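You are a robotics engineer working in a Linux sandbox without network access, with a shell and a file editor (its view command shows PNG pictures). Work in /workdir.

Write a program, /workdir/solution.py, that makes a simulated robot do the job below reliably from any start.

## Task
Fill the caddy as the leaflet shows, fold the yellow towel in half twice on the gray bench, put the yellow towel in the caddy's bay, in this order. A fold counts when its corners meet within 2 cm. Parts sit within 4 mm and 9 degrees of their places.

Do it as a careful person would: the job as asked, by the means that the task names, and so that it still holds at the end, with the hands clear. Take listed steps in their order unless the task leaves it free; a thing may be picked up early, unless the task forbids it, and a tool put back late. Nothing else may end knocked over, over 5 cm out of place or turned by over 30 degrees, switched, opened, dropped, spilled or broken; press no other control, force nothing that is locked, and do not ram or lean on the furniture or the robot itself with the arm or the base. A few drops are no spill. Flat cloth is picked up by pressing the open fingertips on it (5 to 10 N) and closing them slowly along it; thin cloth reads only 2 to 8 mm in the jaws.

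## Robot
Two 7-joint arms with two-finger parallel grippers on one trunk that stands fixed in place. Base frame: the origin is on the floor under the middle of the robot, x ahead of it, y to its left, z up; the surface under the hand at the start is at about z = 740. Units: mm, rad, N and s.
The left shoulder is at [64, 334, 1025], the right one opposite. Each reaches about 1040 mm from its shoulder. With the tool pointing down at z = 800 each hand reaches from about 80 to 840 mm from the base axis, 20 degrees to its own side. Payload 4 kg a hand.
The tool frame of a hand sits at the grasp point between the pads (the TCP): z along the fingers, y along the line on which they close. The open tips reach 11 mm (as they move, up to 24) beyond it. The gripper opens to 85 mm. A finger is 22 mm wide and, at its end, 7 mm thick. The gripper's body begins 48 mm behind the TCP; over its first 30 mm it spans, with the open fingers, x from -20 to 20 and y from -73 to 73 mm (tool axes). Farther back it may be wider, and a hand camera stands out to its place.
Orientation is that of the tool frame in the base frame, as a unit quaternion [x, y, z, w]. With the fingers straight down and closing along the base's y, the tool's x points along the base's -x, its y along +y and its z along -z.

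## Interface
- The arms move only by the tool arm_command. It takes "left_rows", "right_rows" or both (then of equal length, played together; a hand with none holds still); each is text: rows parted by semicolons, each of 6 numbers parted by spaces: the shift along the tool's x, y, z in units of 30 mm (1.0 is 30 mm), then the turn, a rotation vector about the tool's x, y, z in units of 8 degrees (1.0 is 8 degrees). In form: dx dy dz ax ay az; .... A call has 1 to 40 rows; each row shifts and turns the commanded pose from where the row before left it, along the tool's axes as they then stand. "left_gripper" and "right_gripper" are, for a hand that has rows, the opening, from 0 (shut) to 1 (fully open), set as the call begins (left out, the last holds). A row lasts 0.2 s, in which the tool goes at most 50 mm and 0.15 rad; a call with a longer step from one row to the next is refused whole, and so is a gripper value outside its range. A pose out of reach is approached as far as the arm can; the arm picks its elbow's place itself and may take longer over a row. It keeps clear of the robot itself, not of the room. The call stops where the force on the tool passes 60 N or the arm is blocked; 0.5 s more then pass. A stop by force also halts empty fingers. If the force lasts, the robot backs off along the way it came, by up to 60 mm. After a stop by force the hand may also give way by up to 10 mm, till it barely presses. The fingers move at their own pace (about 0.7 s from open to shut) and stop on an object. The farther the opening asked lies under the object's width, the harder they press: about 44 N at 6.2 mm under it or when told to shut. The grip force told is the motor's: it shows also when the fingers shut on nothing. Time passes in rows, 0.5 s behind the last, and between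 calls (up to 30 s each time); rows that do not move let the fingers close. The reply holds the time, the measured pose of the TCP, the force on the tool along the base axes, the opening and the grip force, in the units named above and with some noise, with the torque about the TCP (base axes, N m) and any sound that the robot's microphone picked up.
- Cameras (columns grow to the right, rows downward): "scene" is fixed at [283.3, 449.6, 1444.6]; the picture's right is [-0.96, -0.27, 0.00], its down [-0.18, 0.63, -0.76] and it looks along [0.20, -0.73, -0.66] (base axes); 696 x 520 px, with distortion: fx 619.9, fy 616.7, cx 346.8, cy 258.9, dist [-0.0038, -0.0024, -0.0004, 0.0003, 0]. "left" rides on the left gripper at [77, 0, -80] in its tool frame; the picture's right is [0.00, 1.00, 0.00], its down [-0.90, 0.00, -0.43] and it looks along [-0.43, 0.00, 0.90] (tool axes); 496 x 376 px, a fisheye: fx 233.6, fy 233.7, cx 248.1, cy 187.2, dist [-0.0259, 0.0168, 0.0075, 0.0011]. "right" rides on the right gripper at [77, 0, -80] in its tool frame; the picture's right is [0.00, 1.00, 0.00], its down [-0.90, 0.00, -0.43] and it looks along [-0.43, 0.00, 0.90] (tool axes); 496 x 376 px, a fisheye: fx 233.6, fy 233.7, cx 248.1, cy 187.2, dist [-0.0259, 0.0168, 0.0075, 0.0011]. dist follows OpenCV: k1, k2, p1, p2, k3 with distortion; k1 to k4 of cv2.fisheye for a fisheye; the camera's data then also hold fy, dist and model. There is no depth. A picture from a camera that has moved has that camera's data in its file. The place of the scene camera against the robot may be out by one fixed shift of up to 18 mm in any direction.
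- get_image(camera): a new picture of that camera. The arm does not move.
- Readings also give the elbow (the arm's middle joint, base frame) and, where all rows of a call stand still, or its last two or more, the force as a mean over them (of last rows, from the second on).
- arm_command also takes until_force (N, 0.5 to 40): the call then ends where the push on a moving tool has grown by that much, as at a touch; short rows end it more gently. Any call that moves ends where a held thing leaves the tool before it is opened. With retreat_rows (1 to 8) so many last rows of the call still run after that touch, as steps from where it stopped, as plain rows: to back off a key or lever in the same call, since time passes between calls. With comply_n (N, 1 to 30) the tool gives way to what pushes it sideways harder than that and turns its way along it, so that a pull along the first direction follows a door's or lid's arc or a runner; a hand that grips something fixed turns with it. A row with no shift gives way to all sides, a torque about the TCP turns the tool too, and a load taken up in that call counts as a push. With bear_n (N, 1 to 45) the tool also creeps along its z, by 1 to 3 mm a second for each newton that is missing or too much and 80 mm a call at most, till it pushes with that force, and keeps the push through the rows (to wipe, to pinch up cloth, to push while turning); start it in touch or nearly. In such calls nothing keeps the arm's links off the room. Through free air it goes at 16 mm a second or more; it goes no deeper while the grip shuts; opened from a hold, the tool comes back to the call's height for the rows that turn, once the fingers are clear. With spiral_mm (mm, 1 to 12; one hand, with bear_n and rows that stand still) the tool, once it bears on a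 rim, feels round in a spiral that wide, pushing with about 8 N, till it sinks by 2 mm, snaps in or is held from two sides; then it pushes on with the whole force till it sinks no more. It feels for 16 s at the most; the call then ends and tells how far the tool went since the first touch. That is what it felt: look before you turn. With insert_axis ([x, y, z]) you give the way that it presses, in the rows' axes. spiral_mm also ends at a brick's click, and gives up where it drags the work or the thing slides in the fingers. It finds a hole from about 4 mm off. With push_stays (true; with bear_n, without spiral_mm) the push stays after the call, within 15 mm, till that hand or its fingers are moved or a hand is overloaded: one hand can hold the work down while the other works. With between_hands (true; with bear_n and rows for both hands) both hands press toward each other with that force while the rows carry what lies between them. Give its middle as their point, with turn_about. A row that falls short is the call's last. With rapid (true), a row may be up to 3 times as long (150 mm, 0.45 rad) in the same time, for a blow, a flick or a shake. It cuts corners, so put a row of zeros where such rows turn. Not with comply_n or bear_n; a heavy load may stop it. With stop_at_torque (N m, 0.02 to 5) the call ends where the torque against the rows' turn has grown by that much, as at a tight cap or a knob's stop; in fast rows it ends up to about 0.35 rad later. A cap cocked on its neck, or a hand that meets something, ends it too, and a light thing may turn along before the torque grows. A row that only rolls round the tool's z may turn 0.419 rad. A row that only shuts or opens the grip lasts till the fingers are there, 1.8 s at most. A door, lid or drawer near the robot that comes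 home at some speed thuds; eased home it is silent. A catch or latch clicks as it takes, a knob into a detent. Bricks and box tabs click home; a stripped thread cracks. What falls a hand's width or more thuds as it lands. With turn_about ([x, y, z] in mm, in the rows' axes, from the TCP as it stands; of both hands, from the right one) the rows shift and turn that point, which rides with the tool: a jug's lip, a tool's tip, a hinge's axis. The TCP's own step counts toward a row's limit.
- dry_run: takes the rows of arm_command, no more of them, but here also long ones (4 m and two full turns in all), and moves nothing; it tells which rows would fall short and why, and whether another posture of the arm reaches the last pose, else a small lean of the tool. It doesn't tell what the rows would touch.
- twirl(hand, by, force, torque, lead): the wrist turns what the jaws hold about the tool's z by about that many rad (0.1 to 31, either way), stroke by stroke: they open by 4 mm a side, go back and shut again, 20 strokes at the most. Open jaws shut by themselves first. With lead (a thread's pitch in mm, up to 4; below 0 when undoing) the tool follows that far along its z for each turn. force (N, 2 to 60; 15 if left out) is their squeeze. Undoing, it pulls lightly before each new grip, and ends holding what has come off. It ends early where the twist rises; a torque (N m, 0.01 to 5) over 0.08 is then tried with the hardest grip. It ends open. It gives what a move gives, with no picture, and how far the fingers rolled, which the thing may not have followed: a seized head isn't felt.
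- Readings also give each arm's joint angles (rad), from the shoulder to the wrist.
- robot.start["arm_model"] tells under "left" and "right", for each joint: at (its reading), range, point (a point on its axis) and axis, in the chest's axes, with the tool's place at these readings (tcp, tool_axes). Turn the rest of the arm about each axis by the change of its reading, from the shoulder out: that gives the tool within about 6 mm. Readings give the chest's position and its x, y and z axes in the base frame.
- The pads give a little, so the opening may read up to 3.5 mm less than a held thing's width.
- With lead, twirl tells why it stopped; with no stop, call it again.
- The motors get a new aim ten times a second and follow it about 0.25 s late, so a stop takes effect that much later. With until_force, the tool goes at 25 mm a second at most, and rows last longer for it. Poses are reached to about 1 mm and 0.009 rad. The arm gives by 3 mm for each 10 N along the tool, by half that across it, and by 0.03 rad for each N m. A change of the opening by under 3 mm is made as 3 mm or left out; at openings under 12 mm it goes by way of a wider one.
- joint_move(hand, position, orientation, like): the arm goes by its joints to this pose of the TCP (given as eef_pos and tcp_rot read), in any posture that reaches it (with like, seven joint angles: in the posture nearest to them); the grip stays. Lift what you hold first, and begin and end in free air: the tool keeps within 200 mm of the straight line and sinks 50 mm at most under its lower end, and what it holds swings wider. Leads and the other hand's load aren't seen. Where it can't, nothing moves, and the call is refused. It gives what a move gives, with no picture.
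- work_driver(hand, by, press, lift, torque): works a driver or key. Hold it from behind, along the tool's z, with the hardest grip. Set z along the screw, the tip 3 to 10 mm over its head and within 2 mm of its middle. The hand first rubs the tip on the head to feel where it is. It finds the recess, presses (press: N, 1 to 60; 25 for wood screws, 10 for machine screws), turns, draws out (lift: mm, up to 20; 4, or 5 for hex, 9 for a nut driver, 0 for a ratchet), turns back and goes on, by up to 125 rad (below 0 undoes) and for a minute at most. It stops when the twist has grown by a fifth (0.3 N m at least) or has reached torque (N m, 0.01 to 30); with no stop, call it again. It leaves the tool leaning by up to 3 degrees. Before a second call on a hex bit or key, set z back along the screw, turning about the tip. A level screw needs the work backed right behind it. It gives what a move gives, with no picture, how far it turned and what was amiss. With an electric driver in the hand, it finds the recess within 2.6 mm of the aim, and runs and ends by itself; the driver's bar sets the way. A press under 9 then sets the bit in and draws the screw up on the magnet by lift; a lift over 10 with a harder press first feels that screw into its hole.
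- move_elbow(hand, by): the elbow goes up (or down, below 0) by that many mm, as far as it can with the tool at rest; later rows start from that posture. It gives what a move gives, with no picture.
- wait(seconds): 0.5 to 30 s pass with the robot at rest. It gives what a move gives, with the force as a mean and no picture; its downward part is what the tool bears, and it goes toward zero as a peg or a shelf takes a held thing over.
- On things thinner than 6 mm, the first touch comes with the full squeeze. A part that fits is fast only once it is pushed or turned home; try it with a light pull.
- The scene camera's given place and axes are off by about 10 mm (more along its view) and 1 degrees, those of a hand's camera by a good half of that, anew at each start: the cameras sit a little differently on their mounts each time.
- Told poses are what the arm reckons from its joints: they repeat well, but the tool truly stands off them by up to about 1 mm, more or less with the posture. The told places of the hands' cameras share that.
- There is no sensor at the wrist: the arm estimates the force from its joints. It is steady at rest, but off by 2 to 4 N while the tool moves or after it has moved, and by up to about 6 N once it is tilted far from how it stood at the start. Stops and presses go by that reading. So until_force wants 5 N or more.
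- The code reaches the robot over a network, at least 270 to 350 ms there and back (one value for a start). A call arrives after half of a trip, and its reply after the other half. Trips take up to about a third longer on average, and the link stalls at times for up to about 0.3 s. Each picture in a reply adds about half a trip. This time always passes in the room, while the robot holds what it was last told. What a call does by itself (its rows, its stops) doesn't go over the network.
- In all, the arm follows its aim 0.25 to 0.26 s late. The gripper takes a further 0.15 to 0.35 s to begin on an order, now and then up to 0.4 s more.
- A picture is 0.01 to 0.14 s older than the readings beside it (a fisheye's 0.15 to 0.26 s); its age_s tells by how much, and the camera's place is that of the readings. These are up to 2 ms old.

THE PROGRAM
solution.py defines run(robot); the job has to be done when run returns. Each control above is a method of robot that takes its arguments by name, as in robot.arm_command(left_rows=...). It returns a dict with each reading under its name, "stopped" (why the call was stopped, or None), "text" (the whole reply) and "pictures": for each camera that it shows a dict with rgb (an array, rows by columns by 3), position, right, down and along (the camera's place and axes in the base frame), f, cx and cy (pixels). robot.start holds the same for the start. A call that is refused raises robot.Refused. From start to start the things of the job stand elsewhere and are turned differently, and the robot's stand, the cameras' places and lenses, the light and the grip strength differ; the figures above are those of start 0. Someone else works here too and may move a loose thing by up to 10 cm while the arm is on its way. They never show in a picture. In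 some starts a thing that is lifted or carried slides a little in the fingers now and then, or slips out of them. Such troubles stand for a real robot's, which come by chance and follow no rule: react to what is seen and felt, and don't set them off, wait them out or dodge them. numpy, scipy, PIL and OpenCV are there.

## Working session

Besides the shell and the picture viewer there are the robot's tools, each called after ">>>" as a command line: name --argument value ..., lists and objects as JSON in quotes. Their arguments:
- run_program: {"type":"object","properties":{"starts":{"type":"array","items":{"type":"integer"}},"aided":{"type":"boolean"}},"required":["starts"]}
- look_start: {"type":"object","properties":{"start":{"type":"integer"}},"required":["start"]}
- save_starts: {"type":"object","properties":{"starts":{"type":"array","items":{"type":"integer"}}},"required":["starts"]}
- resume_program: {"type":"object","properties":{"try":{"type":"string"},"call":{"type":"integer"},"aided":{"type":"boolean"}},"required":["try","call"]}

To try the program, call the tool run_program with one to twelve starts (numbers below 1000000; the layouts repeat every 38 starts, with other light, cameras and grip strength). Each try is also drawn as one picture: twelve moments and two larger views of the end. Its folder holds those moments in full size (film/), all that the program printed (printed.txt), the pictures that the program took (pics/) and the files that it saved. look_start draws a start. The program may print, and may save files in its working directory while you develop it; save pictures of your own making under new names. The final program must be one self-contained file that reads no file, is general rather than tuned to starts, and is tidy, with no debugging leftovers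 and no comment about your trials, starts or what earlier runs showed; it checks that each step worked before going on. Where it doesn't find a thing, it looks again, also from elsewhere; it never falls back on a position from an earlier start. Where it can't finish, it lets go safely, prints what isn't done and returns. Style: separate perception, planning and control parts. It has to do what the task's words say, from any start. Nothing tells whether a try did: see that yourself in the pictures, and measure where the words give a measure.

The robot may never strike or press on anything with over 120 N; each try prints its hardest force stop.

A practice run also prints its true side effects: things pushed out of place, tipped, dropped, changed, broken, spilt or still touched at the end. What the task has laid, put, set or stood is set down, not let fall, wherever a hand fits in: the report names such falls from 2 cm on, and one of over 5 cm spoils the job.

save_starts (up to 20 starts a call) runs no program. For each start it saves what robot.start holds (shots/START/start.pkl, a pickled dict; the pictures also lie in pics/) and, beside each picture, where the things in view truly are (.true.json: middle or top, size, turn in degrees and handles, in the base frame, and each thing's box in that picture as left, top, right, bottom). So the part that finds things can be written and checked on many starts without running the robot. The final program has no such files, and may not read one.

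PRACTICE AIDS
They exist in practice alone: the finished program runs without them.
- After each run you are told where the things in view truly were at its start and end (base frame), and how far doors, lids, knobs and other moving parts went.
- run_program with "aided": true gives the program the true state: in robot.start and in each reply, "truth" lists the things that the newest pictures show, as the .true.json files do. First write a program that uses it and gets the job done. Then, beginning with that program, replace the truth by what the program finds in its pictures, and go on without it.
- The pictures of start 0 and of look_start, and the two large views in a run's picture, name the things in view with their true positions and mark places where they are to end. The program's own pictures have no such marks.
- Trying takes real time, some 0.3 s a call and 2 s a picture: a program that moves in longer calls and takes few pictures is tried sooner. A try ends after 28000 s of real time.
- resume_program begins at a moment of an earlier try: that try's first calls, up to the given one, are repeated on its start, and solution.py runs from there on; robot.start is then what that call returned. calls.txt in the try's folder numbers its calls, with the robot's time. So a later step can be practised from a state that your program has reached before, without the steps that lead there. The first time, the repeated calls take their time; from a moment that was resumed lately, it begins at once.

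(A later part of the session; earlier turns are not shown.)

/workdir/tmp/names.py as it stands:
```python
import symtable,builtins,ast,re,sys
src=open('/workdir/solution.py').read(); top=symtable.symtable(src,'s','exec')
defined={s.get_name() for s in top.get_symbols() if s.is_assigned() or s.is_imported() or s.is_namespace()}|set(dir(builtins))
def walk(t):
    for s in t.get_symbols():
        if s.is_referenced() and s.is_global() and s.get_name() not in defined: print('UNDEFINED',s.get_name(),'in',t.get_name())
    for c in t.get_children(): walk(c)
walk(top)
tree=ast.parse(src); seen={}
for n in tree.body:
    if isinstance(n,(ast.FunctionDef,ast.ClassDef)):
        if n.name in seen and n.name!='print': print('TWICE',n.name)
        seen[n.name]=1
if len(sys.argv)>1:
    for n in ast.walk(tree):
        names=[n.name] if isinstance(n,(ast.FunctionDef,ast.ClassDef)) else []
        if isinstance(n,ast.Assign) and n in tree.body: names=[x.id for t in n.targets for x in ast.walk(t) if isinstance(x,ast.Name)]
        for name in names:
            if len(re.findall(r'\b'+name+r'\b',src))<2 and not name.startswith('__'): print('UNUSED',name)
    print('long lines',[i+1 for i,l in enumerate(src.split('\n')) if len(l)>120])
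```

View /workdir/tmp/m.png

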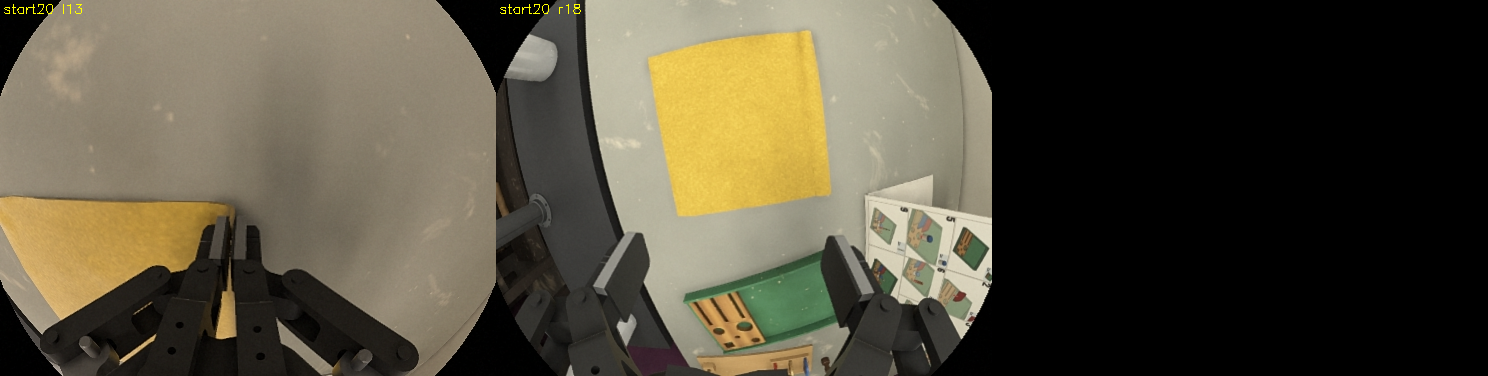

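```bash
cd /workdir; wc -l src/*; cat build.sh; cat src/46_fold*
```

```text
    11 src/00_head.py
   110 src/10_geom.py
   150 src/15_models.py
   179 src/20_view.py
   235 src/22_furniture.py
   293 src/24_parts.py
   190 src/26_scene.py
   160 src/28_towel.py
   106 src/30_kin.py
    98 src/32_room.py
   195 src/34_grips.py
   214 src/36_cloth.py
   158 src/40_arm.py
   124 src/42_survey.py
   181 src/44_pack.py
   324 src/46_fold.py
    33 src/50_job.py
    39 src/90_dev.py
  2800 total
#!/bin/bash
# build.sh [experiment...]: concatenate the sources into solution.py
cd /workdir
if [ -n "$1" ]; then cat $(ls src/[0-8]*.py) src/90_dev.py $(for e in "$@"; do echo exp/$e.py; done) > solution.py; else cat $(ls src/[0-8]*.py) > solution.py; fi
python3 -m py_compile solution.py && wc -l solution.py
python3 tmp/names.py
# ============================================================================
# Control: folding the towel and stowing it
# ============================================================================

class Folder:
    """Opens the towel out, folds it and lays it in the bay; each step is chosen from a new look at it."""

    def __init__(self, rig, scene):
        self.rig, self.scene = rig, scene
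        self.arms = self.left, self.right = rig.left, rig.right
        self.place = scene.caddy.apply(vec(40, 230, 0))  # where the towel is expected
        self.sheet = TOWEL  # its length and width, the way round that it last lay flat
        self.folds = 0
        self.openings = 0   # how often it has been opened out
        self.layings = 0    # how often it may still be laid anew before it is opened out again

    @property
    def site(self):
        return Site(self.scene)

    def fold_and_stow(self):
        troubles = 0
        for _ in range(40):
            try:
                if troubles > 1:
                    troubles = 0
                    self.fetch()
                elif self.advance():
                    return
                troubles = 0
            except (Trouble, self.rig.robot.Refused) as trouble:
                print(f"towel: {trouble}")
                troubles += 1
                self.let_go()
        raise Trouble("the towel could not be folded and laid in the bay")

    def advance(self):
        """Look at the towel and take the step that it calls for; True once it lies folded in the bay."""
        self.rest(self.left)
        if self.folds == 2:
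            watch_caddy(self.right, self.scene)
        outline = self.look(self.place, (400, 330, 270)[self.folds], (3, 5, 10)[self.folds])
        panel, spread = outline.panel(10), outline.area / np.prod(TOWEL)
        hem = best_hem(outline, {arm.side: arm.reach for arm in self.arms})
        if self.folds == 2 and lies_in_bay(outline, self.scene.caddy):
            return True
        while self.folds and not self.is_neat(panel, self.folds):
            self.folds -= 1
        if caddy_gaps(outline.border, self.scene.caddy).min() < 0:
            self.fetch()
        elif self.folds == 2:
            self.stow(panel)
        elif self.folds == 1:
            self.fold_strip(panel)
        elif self.is_neat(panel, 0):
            self.fold_sheet(panel)
        elif self.layings > 0 and spread > 0.42 and hem.flaw < 70:
            self.layings -= 1 if spread > 0.6 else 2
            self.lay_anew(hem)
        else:
            self.open_out(outline)
        return False

    def is_neat(self, panel, folds):
        return misfit(panel, self.sheet if folds else sheet_size(panel), folds) < 1 + 0.1 * max(self.openings - 2, 0)

    def clear_caddy(self):
        """Take the towel away if it lies on the caddy or close by it."""
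        if caddy_gaps(self.look(self.place, 380, 15).border, self.scene.caddy).min() < 20:
            self.fetch()

    # ---- the steps

    def fetch(self):
        """Take the towel from wherever it lies and draw it out on the site."""
        arm, site = self.right, self.site
        self.rest(self.left)
        self.folds = self.layings = 0
        outline = self.look(self.place, 380, 15)
        self.lift_heap(arm, outline, heap_tip(outline, self.scene))
        self.lay({arm: Hold(facing=70)}, trailing(site.at(75, 220), site.at(330, 60)), 40)
        self.place = site.at(200, 140)

    def open_out(self, outline):
        """Get two opposite corners in hand, then two neighbouring ones, and lay the towel flat by these."""
        site = self.site
        self.place = site.at(200, 170)
        self.openings += 1
        holds = self.pair(min(self.take_opposite_corners(outline) + 60, 372) / 2, -90)
        self.convey(holds, [Station(site.at(100, 170, 310))] + laying(Station(site.at(290, 200, 12)), 200)[6:])
        self.release([self.right], 40)
        triangle = self.look(site.at(130, 200), 270, 3, whole=False)
        edge, half = pair_pinch(self.fingertips(self.left), triangle.farthest_along(165))
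        self.pinch({self.right: Hold(14 - half, 90)}, edge.moved(9, lean=2), 28)
        self.lay_flat(self.pair(half - 7), edge, 272)
        self.layings = 4

    def take_opposite_corners(self, outline):
        """Hang the towel from one hand and catch its lowest corner with the other, by turns; tells the last length."""
        tip, top = heap_tip(outline, self.scene), self.site.overhead
        holder = self.left if tip[1] > self.site.at(0, 170)[1] else self.right
        self.rest(self.rig.other(holder))
        self.lift_heap(holder, outline, tip)
        length = self.catch_lowest(self.rig.other(holder))
        for turn in range(4):
            sure = turn > 0 or self.openings == 1
            holder = self.hand_over(holder, length)
            length = self.catch_lowest(self.rig.other(holder))
            if sure and length > 0.63 * np.hypot(*TOWEL):
                middle = top - length / 2 * UP
                self.convey({arm: level_hold(arm.side, length / 2 - 10) for arm in self.arms},
                            wheeling(middle, at_height(middle, 1120), (90 * SIDES[holder.side], 0)), 40)
                return length
        raise Trouble("no two opposite corners were found")

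    def lift_heap(self, arm, outline, tip):
        station, hold = tip_pinch(outline, tip, 22, 20)
        self.pinch({arm: hold}, station, 40)
        self.convey({arm: Hold()}, [Station(station.point + 380 * UP)], 40)

    def catch_lowest(self, arm):
        """Grip the lowest tip of the towel that hangs from the other hand; tells how far below that hand it was."""
        holder, hold, top = self.rig.other(arm), level_hold(arm.side), self.site.overhead
        ahead, aside = heading(hold.facing + 180), heading(hold.facing + 90)
        for turn, depth in ((0, 21), (-25, 36), (18, 36)):
            self.convey({holder: level_hold(holder.side)}, [Station(top, turn * SIDES[holder.side])], 40, 4)
            views = []
            for offset in (85, -85, 0):
                station = Station(top - 170 * ahead + offset * aside - 255 * UP)
                arm.go(hold.pose(arm.reach, station), Relief(self.scene), FULL_OPENING)
                views.append(arm.look())
            tip = hanging_tip(views, top, 19)
            if tip is None or tip[2] > top[2] - 200:
                continue
            before, there = (hold.pose(arm.reach, Station(tip + reach * ahead)) for reach in (-65, depth))
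            arm.move(before, there, step=30)
            arm.set_opening(0)
            self.squeeze([arm])
            if self.has_cloth(arm):
                return distance(top, arm.pose.apply(FINGERTIPS))
            arm.move(before, opening=FULL_OPENING)
        raise Trouble("its lowest corner could not be caught")

    def hand_over(self, holder, length):
        """Bring the lower hand to the top, and let the towel hang from it alone; tells that hand."""
        sign, top, half = SIDES[holder.side], self.site.overhead, min(length / 2 - 10, 150)
        self.convey({arm: level_hold(arm.side, half) for arm in self.arms},
                    wheeling(top - length / 2 * UP, top + rot_x(-58 * sign) @ vec(0, sign * half, 0),
                             (90 * sign, -58 * sign)), 40)
        holder.set_opening(FULL_OPENING)
        holder.move(holder.aim.backed(55), settle=0)
        return self.rig.other(holder)

    def pair(self, half, right_facing=90):
        return {self.left: Hold(half, 90), self.right: Hold(-half, right_facing)}

    def lay_anew(self, hem):
        """Take a spread towel by the ends of a side, hang it and lay it flat."""
        holds = {arm: hem.holds[arm.side] for arm in self.arms}
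        self.pinch(holds, hem.station, FOLD_PINCH)
        self.lay_flat(holds, hem.station, 254)

    def lay_flat(self, holds, start, length):
        """Hang the towel by the ends of a hem, lay it in the near right corner of the site and smooth that hem."""
        self.convey(holds, turning(start, Station(self.site.at(100, 170, 335)), 0.3), 35, 0)
        half = self.tauten()
        holds = {arm: replace(hold, aside=SIDES[arm.side] * half) for arm, hold in holds.items()}
        last = Station(self.site.at(302, 22 + half, 12))
        self.place = self.site.at(180, 22 + half)
        self.convey(holds, laying(last, length))
        self.wipe(holds, last)

    def wipe(self, holds, station):
        """Let go of a hem and brush it out flat with the fingertips."""
        self.rig.play({arm: [arm.aim] for arm in holds}, 44, 0)
        stroke = station.moved(-20, 8), station.moved(-20, -8), station.moved(78, -8), station.moved(68, 80)
        self.rig.move({arm: [hold.pose(arm.reach, point, 44, 0.05) for point in stroke] for arm, hold in holds.items()},
                      15, settle=0)

    def tauten(self):
        """Draw the hands apart until the cloth between them is taut; tells half their distance."""
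        room = max(TOWEL) - 12 - distance(*map(self.fingertips, self.arms))
        self.rig.move({arm: [arm.aim.shifted(SIDES[arm.side] * room / 2 * heading(90))] for arm in self.arms},
                      2, until_force=6)
        return distance(*map(self.fingertips, self.arms)) / 2 - 2

    def fold_sheet(self, panel):
        """Lift the towel by the middles of two sides, so that it hangs double, and lay it along the site."""
        start, half = middle_pinch(panel)
        holds = {self.left: Hold(half - 13, 90), self.right: Hold(13 - half, 90)}
        self.sheet = sheet_size(panel)
        self.pinch(holds, start, FOLD_PINCH)
        self.lay_doubled(holds, start, Station(self.site.at(228, 68, 12), -62, -30), panel.lengths.mean() / 2 - 19)

    def fold_strip(self, panel):
        """Do the same with the halved towel, whose crease lies on the right."""
        start, half = middle_pinch(panel)
        holds = {self.left: Hold(half - 26, 90, -2.5), self.right: Hold(9 - half, -90, -8)}
        self.pinch(holds, start, FOLD_PINCH, 10)
        self.lay_doubled(holds, start, Station(self.site.at(205, 115, 12), 0, -30), panel.lengths.mean() / 2 - 19)

    def stow(self, panel):
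        """Pinch all layers at the last crease and draw the towel into the bay."""
        holds, half = {self.right: Hold(0, 90)}, panel.lengths.mean() / 2
        start, sweep = Station(panel.middle, panel.direction).moved(half + 4 - STOW_PINCH / 2), 2 - STOW_PINCH / 2
        self.pinch(holds, start, STOW_PINCH, 10, sweep)
        self.place = self.scene.caddy.apply(BAY_MIDDLE)
        self.convey(holds, stowing(start.moved(sweep), self.scene.caddy, half + 13 - STOW_PINCH), 13)
        self.release([self.right], 22)

    # ---- looking and handling

    def look(self, point, height, thickness, whole=True):
        """The towel's outline, seen from over a point and, if need be, from elsewhere too."""
        arm, views = self.right, []
        elsewhere = [self.site.at(200, 200), self.scene.caddy.p, self.site.at(100, 0), self.site.at(300, 100)]
        for _ in range(6):
            arm.go(overlook(arm.reach, at_height(point, BENCH_Z + height)), Relief(self.scene), FULL_OPENING)
            views.append(arm.look())
            outline = find_towel(views, self.scene, thickness)
            if outline is None and elsewhere:
                point, height = elsewhere.pop(0), 400
            elif outline is not None and whole and len(outline.cut) and len(views) < 4:
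                point = (outline.cut.mean(axis=0) + outline.middle) / 2
            elif outline is not None:
                self.place = outline.middle
                return outline
        raise Trouble("the towel was not found")

    def rest(self, arm):
        pose = rest_pose(arm.reach, self.site, arm.side)
        if not arm.is_at(pose):
            arm.go(pose, Relief(self.scene))

    @staticmethod
    def fingertips(arm):
        return at_height(arm.pose.apply(FINGERTIPS), BENCH_Z)

    @staticmethod
    def has_cloth(arm):
        return 0.3 < arm.width < 16

    def pinch(self, holds, station, opening, force=7, sweep=0.0):
        """Pinch the cloth at a station; a hand that misses it tries again with its fingers wider apart."""
        for arm in sorted(holds, key=lambda arm: arm is self.left):
            arm.go(holds[arm].pose(arm.reach, station.moved(up=100), opening), Relief(self.scene), opening)
        for width in np.maximum(opening, (0, 44, 78)):
            self.gather({arm: hold.pose(arm.reach, station.moved(up=8), width, 0.05) for arm, hold in holds.items()},
                        width, force, sweep * heading(station.direction))
            holds = {arm: hold for arm, hold in holds.items() if not self.has_cloth(arm)}
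            if not holds:
                return
        self.release([arm for arm in self.arms if arm in holds or self.has_cloth(arm)], opening)
        raise Trouble("the fingers did not catch it")

    def gather(self, poses, opening, force, sweep):
        """Press the open fingertips on the cloth and close them along it, shifting by `sweep` meanwhile."""
        self.rig.move({arm: [pose.shifted(45 * UP)] for arm, pose in poses.items()}, 30, opening, 0)
        self.rig.move({arm: [pose] for arm, pose in poses.items()}, until_force=force + 3)
        self.rig.play({arm: [arm.aim] * 6 for arm in poses}, settle=0, bear_n=force)
        rows = round(opening / 4.4) if sweep.any() else 1
        self.rig.play({arm: between(arm.aim, arm.aim.shifted(sweep), rows) for arm in poses}, 0, bear_n=force)
        for arm in poses:
            if arm.width > (5.5, 5.5, 10)[self.folds]:
                self.unjam(arm)
        self.squeeze(list(poses))

    @staticmethod
    def unjam(arm):
        """Tip over a pleat that stands crosswise between the pads and holds them apart."""
        upright = arm.aim
        tipped = upright.turned(rot_vector(0.24 * upright.R[:, 0]), upright.apply(FINGERTIPS)).shifted(3 * UP)
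        arm.move(tipped, opening=18)
        arm.set_opening(0)
        arm.move(upright, settle=0)

    def squeeze(self, arms):
        """Ease and shut the fingers again where the cloth has yielded and left them without force."""
        for _ in range(2):
            slack = {arm: [arm.aim] for arm in arms if arm.grip_force < 10}
            for opening in (4.5, 0) if slack else ():
                self.rig.play(slack, opening, 0)

    def convey(self, holds, stations, step=28.0, settle=1):
        """Take held cloth through stations."""
        paths = {arm: [hold.pose(arm.reach, station) for station in stations] for arm, hold in holds.items()}
        stopped = self.rig.move(paths, step, settle=settle)
        if stopped or not all(arm.is_at(path[-1]) for arm, path in paths.items()):
            raise Trouble(f"the hands did not get it to its place: {stopped or 'out of reach'}")
        if not all(self.has_cloth(arm) for arm in holds):
            raise Trouble("it slipped from the fingers")

    def lay(self, holds, stations, opening):
        self.convey(holds, stations)
        self.release(list(holds), opening)

    def lay_doubled(self, holds, start, last, length):
        """Lift the cloth until it hangs double and so long, let it come to rest, and lay it up to the last station."""
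        stations = laying(last, length, 25)
        self.folds, self.layings = self.folds + 1, 0
        self.place = at_height(last.moved(-length / 2).point, BENCH_Z)
        self.lay(holds, turning(start, stations[0], 0) + stations, 16)

    def release(self, arms, opening):
        """Open the fingers, draw them out of the cloth and rise."""
        self.rig.play({arm: [arm.aim] for arm in arms}, opening, 0)
        paths = {}
        for arm in arms:
            clear = arm.pose.backed(35).apply(FINGERTIPS)
            paths[arm] = [leaned(arm.reach, point, arm.pose.R, FINGERTIPS) for point in (clear, clear + 60 * UP)]
        self.rig.move(paths, 15, settle=0)

    def let_go(self):
        """Open the fingers and withdraw, after laying on the site whatever hangs from them."""
        holder = next(filter(self.has_cloth, self.arms), None)
        for arm in self.arms:
            if arm is not holder and not arm.is_at(rest_pose(arm.reach, self.site, arm.side)):
                self.release([arm], 60)
                self.rest(arm)
        if holder:
            self.place = self.site.at(170, 150)
            height = np.clip(holder.pose.p[2] - BENCH_Z, 150, 330)
            self.lay({holder: Hold(facing=45)}, [Station(self.site.at(110, 170, height)),
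                                                 Station(self.site.at(260, 130, 25))], 60)
```

```bash
cd /workdir; cat src/36_cloth*
```

```text
# ============================================================================
# Planning: handling the towel
# ============================================================================

FINGERTIPS = vec(0, 0, fingertip_reach(0))
# After no, one and two folds: by how much a side may be too long, too short or bent, and a corner blunt.
TOLERANCES = ((8, 10, 8, 10), (8, 12, 9, 10), (9, 18, 11, 14))
RUN_UP = 125.0  # hanging cloth first grazes the bench this far, so that its hem trails and does not tuck under
HEM_INSET = 36.0  # a pleat this far from a hem flattens again by the hem's weight
FOLD_PINCH, STOW_PINCH = 42.0, 44.0


class Site:
    """The free part of the bench left of the caddy; places on it count from its near right corner."""

    def __init__(self, scene):
        front, _, _, left = scene.bench
        x, y = CADDY_HALF
        caddy = scene.caddy.apply(box_corners(-x, x, -y, y, 0, 0))[:, 1].max()
        self.corner = vec(max(front, 280), max(caddy + 45, min(-60, left - 490)), BENCH_Z)

    def at(self, ahead, aside, height=0.0):
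        return self.corner + (ahead, aside, height)

    @property
    def overhead(self):
        """Where a hand holds the towel up so that it hangs clear of everything."""
        return vec(520, self.corner[1] + 120, 1395)


@dataclass(frozen=True)
class Station:
    """A point on the way of held cloth, and the way it faces there."""
    point: np.ndarray
    direction: float = 0.0
    lean: float = 0.0  # how far the fingers lean that way
    bank: float = 0.0  # how steeply the line from the right hand to the left one rises

    def moved(self, ahead=0.0, up=0.0, lean=None):
        point = self.point + ahead * heading(self.direction) + up * UP
        return Station(point, self.direction, self.lean if lean is None else lean)


@dataclass(frozen=True)
class Hold:
    """How a hand stands to a station: how far to its left, with its camera on which side, and leaning toward that."""
    aside: float = 0.0
    facing: float = 0.0
    splay: float = 0.0

    def pose(self, reach, station, opening=0.0, slack=0.14):
        R = rot_z(station.direction) @ rot_y(-station.lean) @ hand_down(self.facing, self.splay)
        point = station.point + rot_z(station.direction) @ rot_x(station.bank) @ vec(0, self.aside, 0)
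        return leaned(reach, point, R, fingertip_reach(opening) * UP, slack)


def leaned(reach, point, R, offset, slack=0.14):
    """A tool pose that has its point `offset` at a point, with axes R or tilted as little as the arm needs."""
    angles = np.radians(np.arange(-60, 61, 3))
    tilts = np.array(list(itertools.product(angles, angles)))
    closing = unit(at_height(R[:, 1], 0))
    axes = Rotation.from_rotvec(tilts @ [np.cross(closing, UP), closing]).as_matrix() @ R
    places = point - axes @ offset
    lack = np.maximum(slack - reach.slack(*reach.joints(places, axes)), 0)
    best = (np.hypot(tilts[:, 0], 1.4 * tilts[:, 1]) + 20 * lack).argmin()
    return Pose(places[best], axes[best])


def overlook(reach, camera):
    """A pose of the right hand from which its camera looks down from a place."""
    return leaned(reach, camera, hand_down(80, 10), CAMERA_AT, 0.2)


def rest_pose(reach, site, side):
    """Where a hand waits while the other works on the site."""
    station = Station(site.at(120, 500, 250), 60) if side == "left" else Station(site.at(100, -230, 300), -20)
    return Hold().pose(reach, station)


def level_hold(side, half=0.0):
    """The hold of a hand that reaches in from its own side with level fingers, its camera underneath."""
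    return Hold(SIDES[side] * half, 105 * SIDES[side], -85)


def tip_pinch(outline, tip, inset, facing):
    """The station and hold that pinch a tip of the cloth, with the camera about on the side `facing`."""
    inward = outline.inward(tip)
    return Station(tip + inset * heading(inward), inward), Hold(facing=90 if wrap(facing - inward) > 0 else -90)


def pair_pinch(left, right):
    """The station between two points, facing across the line through them, and half their distance."""
    return Station((left + right) / 2, wrap(bearing(left - right) - 90)), distance(left, right) / 2


def middle_pinch(panel):
    """The station in the middle of a panel, facing along it, and half its width there."""
    return Station(panel.middle, panel.direction), panel.widths.mean() / 2


@dataclass
class Hem:
    """A side of a spread towel: how little it looks like a true edge, and how to take it."""
    flaw: float
    station: Station
    holds: dict


def hems(outline):
    """Its near and its right side, each between the tips that stick out farthest toward its ends."""
    for ends, facing, doubt in (((135, -140), 90, 0), ((-140, -45), -90, 8)):
        tips = [outline.farthest_along(direction) for direction in ends]
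        edge, half = pair_pinch(*tips)
        bend = np.abs((outline.stretch(*tips) - edge.point) @ heading(edge.direction)).max()
        flaw = np.abs(np.subtract(TOWEL, 2 * half + 3)).min() + bend + doubt
        holds = {side: Hold(sign * (half - 12), facing) for side, sign in SIDES.items()}
        yield Hem(flaw, edge.moved(HEM_INSET), holds)


def best_hem(outline, reaches):
    """The soundest side that both hands can take with their fingers well upright."""
    def cost(hem):
        poses = [hem.holds[side].pose(reach, hem.station) for side, reach in reaches.items()]
        return hem.flaw + 1.5 * max(180 - tilt_of(pose) for pose in poses)

    return min(hems(outline), key=cost)


def caddy_gaps(points, caddy):
    """How far points lie outside the caddy; below 0 inside it."""
    local = np.abs(caddy.local(points)[:, :2]) - CADDY_HALF
    return np.where(local.max(axis=1) > 0, np.linalg.norm(np.maximum(local, 0), axis=1), local.max(axis=1))


def lies_in_bay(outline, caddy):
    x, y, _ = caddy.local(outline.border).T
    inside = x.min() > INSERT_END - 8 and x.max() < CADDY_HALF[0] + 2 and np.abs(y).max() < CADDY_HALF[1] + 2
    return inside and 0.19 < outline.area / np.prod(TOWEL) < 0.3


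def heap_tip(outline, scene):
    """A point that sticks out of a heap, away from the caddy's walls and the bench's edge, and toward the right arm."""
    room = np.minimum(np.abs(caddy_gaps(outline.border, scene.caddy)), outline.border[:, 0] - scene.bench[0] + 35)
    out = outline.border - outline.middle
    score = np.linalg.norm(out, axis=1) + 0.3 * out @ heading(200) + 4 * np.minimum(room, 50)
    return outline.border[score.argmax()]


def trailing(start, end):
    """Stations that hang cloth from one hand over a point, then draw it out along the bench toward another."""
    direction = bearing(end - start)
    last = Station(end, direction).moved(up=15)
    return [Station(start, direction).moved(up=450), last.moved(-25, 10), last]


def wheeling(start, end, banks):
    """Stations that wheel two hands round each other, while their middle goes from one point to another."""
    count = int(abs(banks[1] - banks[0]) / 20) + 2
    return [Station(point, bank=bank) for point, bank in zip(np.linspace(start, end, count), np.linspace(*banks, count))][1:]


def laying(last, length, trail=0.0):
    """Stations that lay hanging cloth of about a length flat on the bench, drawing it up to the last one.

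    It first hangs still for a moment, from fingers that lean back by `trail`.
    """
    first = last.moved(-length - RUN_UP, length + 18, -trail)
    return [*[first.moved(up=15)] * 6, first, last.moved(-length, length - 38, -trail),
            last.moved(-length / 2, length / 2 - 25, (last.lean - trail) / 2), last.moved(-25, 3), last]


def turning(start, end, early):
    """Stations that lift cloth at one station and turn it on its way to another; the share `early` while it rises."""
    turn = wrap(end.direction - start.direction)
    shares = np.linspace(early, 1, int(abs(turn) / 30) + 2)[:-1]
    first = at_height(start.point, end.point[2])
    return [start.moved(up=40, lean=0),
            *(Station(first + (end.point - first) * s, start.direction + turn * s) for s in shares), end]


def stowing(start, caddy, lead):
    """Stations that turn the folded towel on the bench and draw it over the caddy's left wall into the bay.

    The fingers hold it `lead` ahead of its middle.
    """
    def in_caddy(x, y, z, direction, lean=0.0):
        return Station(caddy.apply(vec(x, y, z)), caddy.yaw + direction, lean)

    entry = in_caddy(25, 225, 12, -72)
    turn = wrap(entry.direction - start.direction)
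    first, last = (station.moved(-lead - 30).point for station in (start, entry))
    swing = [Station(at_height(first + (last - first) * s, entry.point[2]), start.direction + turn * s ** 1.5)
             .moved(lead + 30) for s in np.linspace(0, 1, 6)]
    x = BAY_MIDDLE[0]
    return swing + [in_caddy(x - 20, 195, 50, -76), in_caddy(x, 125, 55, -86), in_caddy(x, 60, 50, -90),
                    in_caddy(x, 30, 35, -90, -10), in_caddy(x, -lead, 18, -90, -30)]


def sheet_size(panel):
    """The towel's length and width, the way round that it lies."""
    return TOWEL if panel.lengths.mean() > panel.widths.mean() else TOWEL[::-1]


def misfit(panel, sheet, folds):
    """How far a panel is from a sheet folded so many times, turned a quarter each time; up to 1 it is neat.

    A side that is too long shows layers that do not meet; one that is a little short may only be puffed up.
    """
    longer, shorter, stray, blunt = TOLERANCES[folds]
    length, width = (sheet, (sheet[1], sheet[0] / 2), (sheet[1] / 2, sheet[0] / 2))[folds]
    excess = np.r_[panel.lengths - length, panel.widths - width]
    return max(excess.max() / longer, -excess.min() / shorter, panel.strays.max() / stray, panel.blunts.max() / blunt)
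```

```bash
cd /workdir; cat src/28_towel*; cat exp/_th.py exp/lab3.py; cat src/50_job.py src/90_dev.py
```

```text
# ============================================================================
# Perception: the towel
# ============================================================================

class Outline:
    """The towel's border as seen from above, as points round it."""

    def __init__(self, border, cut):
        self.border = border
        self.cut = cut  # the points at which it runs out of sight
        moments = cv2.moments(np.float32(border[:, :2]))
        self.area = moments["m00"]
        self.middle = vec(moments["m10"] / self.area, moments["m01"] / self.area, BENCH_Z)

    def farthest_along(self, direction):
        return self.border[(self.border @ heading(direction)).argmax()]

    def index(self, point):
        return np.linalg.norm(self.border - point, axis=1).argmin()

    def stretch(self, start, end):
        """The border's points from one of them to another, the shorter way round."""
        first, last = sorted((self.index(start), self.index(end)))
        return min(self.border[first:last + 1], np.vstack([self.border[last:], self.border[:first + 1]]), key=len)

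    def inward(self, point):
        """The direction into the cloth from a point on the border."""
        around = np.roll(self.border, 25 - self.index(point), axis=0)[:51]
        chord = around[-12:].mean(axis=0) - around[:12].mean(axis=0)
        return bearing(chord) + 90

    def side(self, frame, half):
        """The straight line, as a point and its outward normal, along the side at x = half[0] of a frame."""
        x, y, _ = frame.local(self.border).T
        on_side = (x > 0) & (np.abs(y) < half[1] - 16)
        slope, offset = least_squares(lambda line: np.polyval(line, y[on_side]) - x[on_side], [0, half[0]],
                                      loss="soft_l1").x
        return frame.apply(vec(offset, 0, 0)), frame.R @ unit(vec(1, -slope, 0))

    def panel(self, direction):
        """The four-sided figure that fits the border, facing about in a direction."""
        centre, size, turn = cv2.minAreaRect(np.float32(self.border[:, :2]))
        first = round(wrap(direction - turn) / 90)
        sides = [self.side(Pose([*centre, BENCH_Z], rot_z(turn + 90 * k)), np.roll(size, k) / 2)
                 for k in range(first, first + 4)]
        corners = [np.linalg.solve([n, m, UP], [n @ p, m @ q, BENCH_Z])
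                   for (p, n), (q, m) in zip(sides, sides[1:] + sides[:1])]
        beyond = np.array([(self.border - p) @ n for p, n in sides[1:] + sides[:1]])
        strays = np.where(beyond == beyond.max(axis=0), np.abs(beyond), 0).max(axis=1)
        blunts = [distance(corner, self.border[self.index(corner)]) for corner in corners]
        return Panel(np.array(corners), strays, np.array(blunts))


@dataclass
class Panel:
    """Cloth that lies as a rectangle, more or less."""
    corners: np.ndarray  # far left, near left, near right, far right
    strays: np.ndarray   # how far the border leaves the side that follows each corner
    blunts: np.ndarray   # how far the cloth falls short of each corner

    @property
    def middle(self):
        return self.corners.mean(axis=0)

    @property
    def direction(self):
        return bearing(self.corners[0] - self.corners[1] + self.corners[3] - self.corners[2])

    @property
    def lengths(self):
        """The lengths of its left and right sides."""
        return vec(distance(*self.corners[:2]), distance(*self.corners[2:]))

    @property
    def widths(self):
        """The lengths of its far and near sides."""
        return vec(distance(*self.corners[::3]), distance(*self.corners[1:3]))


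def is_yellow(view, depth):
    """Mask of the pixels that are at least so deep a yellow."""
    red, blue, _ = cv2.split(view.tone)
    return (blue < -depth) & (red > -0.16) & (red < 0.44)


def is_towel(view, scene):
    """1 on the pixels that show the towel, 0 on those where glare may have bleached it, -1 on the others."""
    _, green, blue = cv2.split(cv2.GaussianBlur(view.rgb, (0, 0), 0.7))
    bench = (view.fit("bench") > 3) & (view.clear > 0)
    tint = green - blue - (np.median((green - blue)[bench]) if bench.any() else 25)
    sure = is_yellow(view, 0.22) | (is_yellow(view, 0) & (green > 215) & (tint > 19))
    others = scene.lookalikes(view, "bamboo") | view.cover(scene.part_shapes(), 3)
    return np.select([others, sure, (green > 232) & (tint > -6)], [-1, 1, 0], -1)


def largest_contour(mask):
    """The cells (column, row) round the largest patch of a mask."""
    contours = cv2.findContours(mask, cv2.RETR_EXTERNAL, cv2.CHAIN_APPROX_NONE)[0]
    return max(contours, key=cv2.contourArea, default=np.zeros((1, 1, 2), np.int32))[:, 0]


def snapped(contour, yellowness):
    """The cells (column, row) of a contour, each moved across it to where the yellow begins."""
    along = unit(np.roll(contour, -4, axis=0) - np.roll(contour, 4, axis=0))
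    inward, offsets = along[:, ::-1] * (1, -1), np.arange(-3, 3.1, 0.5)
    profiles = sample(yellowness, contour[:, None] + inward[:, None] * offsets[:, None])
    slope = np.gradient(cv2.GaussianBlur(profiles, (5, 5), 1.2), axis=1)
    return contour + inward * peak_offsets(slope, offsets, slope.argmax(axis=1))[0][:, None]


def find_towel(views, scene, height):
    """The outline of the towel, taken to lie this high over the bench, or None."""
    x0, _, y0, y1 = scene.bench
    grid, level = Grid(x0 - 5, x0 + 620, y0 + 350, y1 + 5, 1.5), BENCH_Z + height
    votes = grid.blend(views, [is_towel(view, scene) for view in views], level)
    green, blue = (grid.blend(views, [view.rgb[..., k] for view in views], level) for k in (1, 2))
    unseen = grid.blend(views, [1.0] * len(views), level) < 0.5
    seeds = np.int32(np.select([votes > 0.5, unseen | (votes < -0.5)], [2, 1], 0))
    edges = cv2.GaussianBlur(cv2.merge([green, blue, 2 * (green - blue)]), (0, 0), 1)
    cloth = np.uint8(cv2.watershed(np.uint8(np.clip(edges, 0, 255)), seeds) == 2)
    cloth = cv2.morphologyEx(cv2.morphologyEx(cloth, cv2.MORPH_OPEN, disc(1)), cv2.MORPH_CLOSE, disc(3))
    hull = np.zeros_like(cloth)
    fill_hull(hull, largest_contour(cloth), 1)
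    contour = largest_contour(cloth | (hull & (votes > -0.5) & (green > 244)))
    if cv2.contourArea(contour) * grid.step ** 2 < 4000:
        return None
    cells = snapped(contour, green - blue)
    border = np.c_[grid.origin + grid.step * cells[:, ::-1], np.full(len(cells), BENCH_Z)]
    return Outline(border, border[cv2.dilate(np.uint8(unseen), disc(3))[contour[:, 1], contour[:, 0]] > 0])


def silhouette(view):
    """Mask of the towel against the room; its thin tips may be only a little yellower than the wall."""
    sure = np.uint8(is_yellow(view, 0.27))
    near, around = (cv2.dilate(sure, disc(radius)) > 0 for radius in (14, 30))
    wall = np.median(view.tone[around & ~near, 1]) if sure.any() else 0.0
    return cv2.dilate(np.uint8(near & is_yellow(view, np.clip(0.09 - wall, 0.08, 0.27))), disc(1)) > 0


def hanging_tip(views, top, bite):
    """The point `bite` over the lowest tip of the towel that hangs from a point, or None.

    The towel is what is left of the space there after each view has carved away what it shows empty.
    """
    points = top + np.moveaxis(np.mgrid[-128:129:4, -128:129:4, -440:-130:3], 0, -1)
    votes = 0
    for view in views:
        vote = np.float32(np.where(silhouette(view), 1, -3) * view.clear)
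        votes = votes + view.sample(vote, points.reshape(len(points), -1, 3))
    labels, count = ndimage.label(votes.reshape(points.shape[:3]) > 1.5, np.ones((3, 3, 3)))
    if count == 0:
        return None
    towel = points[labels == 1 + np.bincount(labels.flat)[1:].argmax()]
    tip = towel[towel[:, 2].argmin()]
    for rise in np.linspace(0, bite, 4)[1:]:
        around = towel[(np.abs(towel[:, 2] - towel[:, 2].min() - rise) < 3) & (np.linalg.norm(towel - tip, axis=1) < 30)]
        tip = around.mean(axis=0) if len(around) else tip
    return tip if len(towel) > 500 else None


def print(*a): log('!!', *a); builtins.print(*a)
def corners(spy): return np.array(spy.truth['yellow towel']['own_corners'], float)
def spread(spy):
    C = corners(spy); return round(max(distance(a, b) for a in C for b in C))
def I(a): return str(np.round(a).astype(int).tolist()).replace(', ', ',')
class Enough(Exception): pass
def towel_hook(spy, limit=99, until=9999):
    count = [0]
    def before(name):
        f = getattr(Folder, name)
        def g(self, *a, **k):
            count[0] += 1
            if count[0] > limit or spy.last['time'] > until: raise Enough()
            log('!! STEP', name, f'#{spy.n} t{spy.last["time"]}'); return f(self, *a, **k)
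        setattr(Folder, name, g)
    for n in ('fetch', 'open_out', 'lay_anew', 'fold_sheet', 'fold_strip', 'stow'): before(n)
    def looked(self, o, *a, **k):
        sc = self.scene
        pickle.dump(dict(bench=sc.bench, frames=[(f.p, f.R) for f in (sc.caddy, sc.board, sc.leaflet)], mount=self.right.mount), open('scene.pkl', 'wb'))
        if 'yellow towel' not in spy.truth: return
        C = corners(spy); p = o.panel(10)
        m = misfit(p, self.sheet if self.folds else sheet_size(p), self.folds)
        if m < 4:
            F = Pose(p.middle, rot_z(p.direction)); L = F.local(C)
            pairs = sorted(distance(a, b) for a, b in itertools.combinations(C, 2))
            log(f'!!   panel#{spy.n} f{self.folds} m{m:.2f}', I(p.middle[:2]), round(p.direction), 'L', p.lengths, 'W', p.widths, 'stray', I(p.strays), 'blunt', I(p.blunts), 'C', I(L), I([pairs[:4], pairs[:2], pairs[-1:]][self.folds]))
        else: log(f'!!   look#{spy.n}', f'area {o.area / np.prod(TOWEL):.2f}', 'cut', len(o.cut), 'flaws', I([h.flaw for h in hems(o)]), 'C', I(C - self.site.corner))
    wrapm(Folder, 'look', looked)
    def pinched(self, r, holds, station, *a, **k):
        if 'yellow towel' not in spy.truth: return
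        C = corners(spy)
        log('!!   pinch', *[f"{arm.side[0]} w{arm.width} at{I(self.fingertips(arm)[:2] - self.site.corner[:2])} corner {min(distance(c, arm.pose.apply(FINGERTIPS)) for c in C):.0f}" for arm in holds])
    wrapm(Folder, 'pinch', pinched)
    wrapm(Folder, 'gather', lambda self, r, poses, op, *a: all(self.has_cloth(arm) for arm in poses) or log(f'!!   MISS#{spy.n} op{op}', *[f'{arm.side[0]} w{arm.width} lean{180 - tilt_of(arm.pose):.0f}' for arm in poses]))
    def caught(self, r, arm):
        C = corners(spy); k = np.argmin([distance(c, arm.pose.p) for c in C])
        log(f'!!   caught {arm.side[0]} w{arm.width} L{r:.0f} corner{k}', I(arm.pose.local(C[k])), 'z', I(C[:, 2]))
    wrapm(Folder, 'catch_lowest', caught)
    f = hanging_tip
    def tip(views, top, bite):
        t = f(views, top, bite); C = corners(spy); log('!!   tip', None if t is None else I(t - top), 'true', I(C[C[:, 2].argmin()] - top)); return t
    globals()['hanging_tip'] = tip
def load_scene(rig, run):
    d = pickle.load(open(f'/workdir/runs/{run}/scene.pkl', 'rb')); rig.right.mount = d['mount']
    return Scene(d['bench'], *[Pose(*f) for f in d['frames']])
def run(robot):
    global STOW_PINCH
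    STOW_PINCH = {4: 44, 8: 62, 16: 44, 1: 62}.get(START % 38, STOW_PINCH)
    spy = Spy(robot); rig = Rig(spy)
    def rel(self, tag, direction, pic=False):
        mid = (self.left.pose.apply(FINGERTIPS) + self.right.pose.apply(FINGERTIPS)) / 2
        log(f'!!     {tag}#{spy.n} w{self.left.width}/{self.right.width}', I(Pose(at_height(mid, BENCH_Z), rot_z(direction)).local(corners(spy))))
        if pic: self.left.look()
    def lay_doubled(self, holds, start, last, length):
        stations = laying(last, length, 25)
        self.folds, self.layings = self.folds + 1, 0
        rel(self, 'pinched', start.direction, True)
        self.convey(holds, turning(start, stations[0], 0) + stations[:5]); rel(self, 'hang', last.direction)
        self.place = at_height(last.moved(-length / 2).point, BENCH_Z)
        self.lay(holds, stations[6:], 16)
    Folder.lay_doubled = lay_doubled
    neat = Folder.is_neat
    Folder.is_neat = lambda self, panel, folds: neat(self, panel, folds) or (folds and misfit(panel, self.sheet, folds) < 1.6)
    towel_hook(spy, 30, 480)
    try:
        scene, views = survey(rig); folder = Folder(rig, scene)
        calibrate_camera(rig.right, scene, views); scene.bench = find_bench(views); log('> mount', rig.right.mount.round(2).tolist())
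        folder.fold_and_stow(); print('DONE', spread(spy), I(scene.caddy.local(corners(spy))))
    except (Trouble, Enough) as t: print('FAILED', t)
# ============================================================================
# The job
# ============================================================================

def run(robot):
    rig = Rig(robot)
    undone = ["filling the caddy", "folding the towel and laying it in the bay"]
    try:
        scene, views = survey(rig)
        folder = Folder(rig, scene)
        folder.clear_caddy()
        find_parts(rig.right, scene, views)
        Packer(rig.right, scene).fill()
        undone.pop(0)
        folder.fold_and_stow()
        undone.pop(0)
    except (Trouble, robot.Refused) as trouble:
        print(f"Not done: {' and '.join(undone)} ({trouble}).")
    withdraw(rig)
    if not undone:
        print("Done: the caddy is filled and the folded towel lies in its bay.")


def withdraw(rig):
    """Leave both hands empty and clear of everything."""
    for arm in (rig.left, rig.right):
        try:
            if arm.holds():
                arm.move(arm.pose.at_height(BENCH_Z), until_force=8)
                arm.set_opening(min(arm.width + 16, FULL_OPENING))
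            rise_and_park(arm)
        except (Trouble, rig.robot.Refused) as trouble:
            print(f"The {arm.side} arm is not parked: {trouble}.")
import builtins, os, time, pickle, json
np.set_printoptions(precision=1, suppress=True, linewidth=170)
_log = open('log.txt', 'w')
def log(*a): builtins.print(*a, file=_log, flush=True)
try: START = int(os.getcwd().split('start')[-1])
except ValueError: START = -1
class Spy:
    """wraps the robot: logs calls, keeps truth"""
    def __init__(s, robot):
        s.r = robot; s.start = robot.start; s.Refused = robot.Refused; s.t0 = time.time(); s.n = 0
        s.truth = {}; s.rec = []; s.trace = []; s.last = robot.start; s.note(robot.start)
    def note(s, r):
        for t in r.get('truth') or []: s.truth[t['name']] = t
    def __getattr__(s, name):
        f = getattr(s.r, name)
        def g(**kw):
            r = f(**kw); s.n += 1; s.note(r)
            if name == 'get_image':
                log(f"#{s.n} img {kw['camera']}")
                s.rec.append(dict(n=s.n, camera=kw['camera'], truth=r.get('truth'), reading={k: v for k, v in s.last.items() if k not in ('pictures', 'text', 'truth', 'arm_model')}))
                pickle.dump(s.rec, open('rec.pkl', 'wb'))
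            elif name != 'dry_run':
                s.last = r
                if 'yellow towel' in s.truth: s.trace.append(dict(n=s.n, t=r['time'], C=np.array(s.truth['yellow towel']['own_corners'], float), **{h: (np.array(r[h + '_eef_pos']), np.array(r[h + '_tcp_rot']), r[h + '_width']) for h in ('left', 'right')})); pickle.dump(s.trace, open('trace.pkl', 'wb'))
                hs = [h for h in ('left', 'right') if h + '_rows' in kw or kw.get('hand') == h]
                opts = {k: (round(v, 2) if isinstance(v, float) else v) for k, v in kw.items() if 'rows' not in k and k not in ('position', 'orientation', 'like', 'hand')}
                if 'out of reach' in r['text'] or 'fell short' in r['text']: log('!! SHORT', [l[:160] for l in r['text'].split('\n') if 'reach' in l or 'short' in l][:1])
                extra = [l for l in r['text'].split('\n') if l and l.split(':')[0] not in r and not l.startswith('truth')]
                log(f"  #{s.n} {name[:5]} t{r['time']} r{time.time()-s.t0:.0f}", *[f"{h[0]}{np.array(r[h+'_eef_pos'])} F{np.array(r[h+'_wrist_force'])} w{r[h+'_width']}/{r[h+'_finger_force']:.0f} q{np.array(r[h+'_joint angles'])[2:]}" for h in hs], opts or '', (r['stopped'] or '')[:75], *extra)
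            return r
        return g
    def at(s, name):
        t = s.truth[name]; return np.array(t.get('centre', t.get('top')), float)
def for_cam(c, R): return Pose(np.array(c, float) - R @ CAMERA_AT, R)
def wrapm(cls, name, after):
    f = getattr(cls, name)
    def g(self, *a, **k):
        r = f(self, *a, **k); after(self, r, *a, **k); return r
    setattr(cls, name, g)
```

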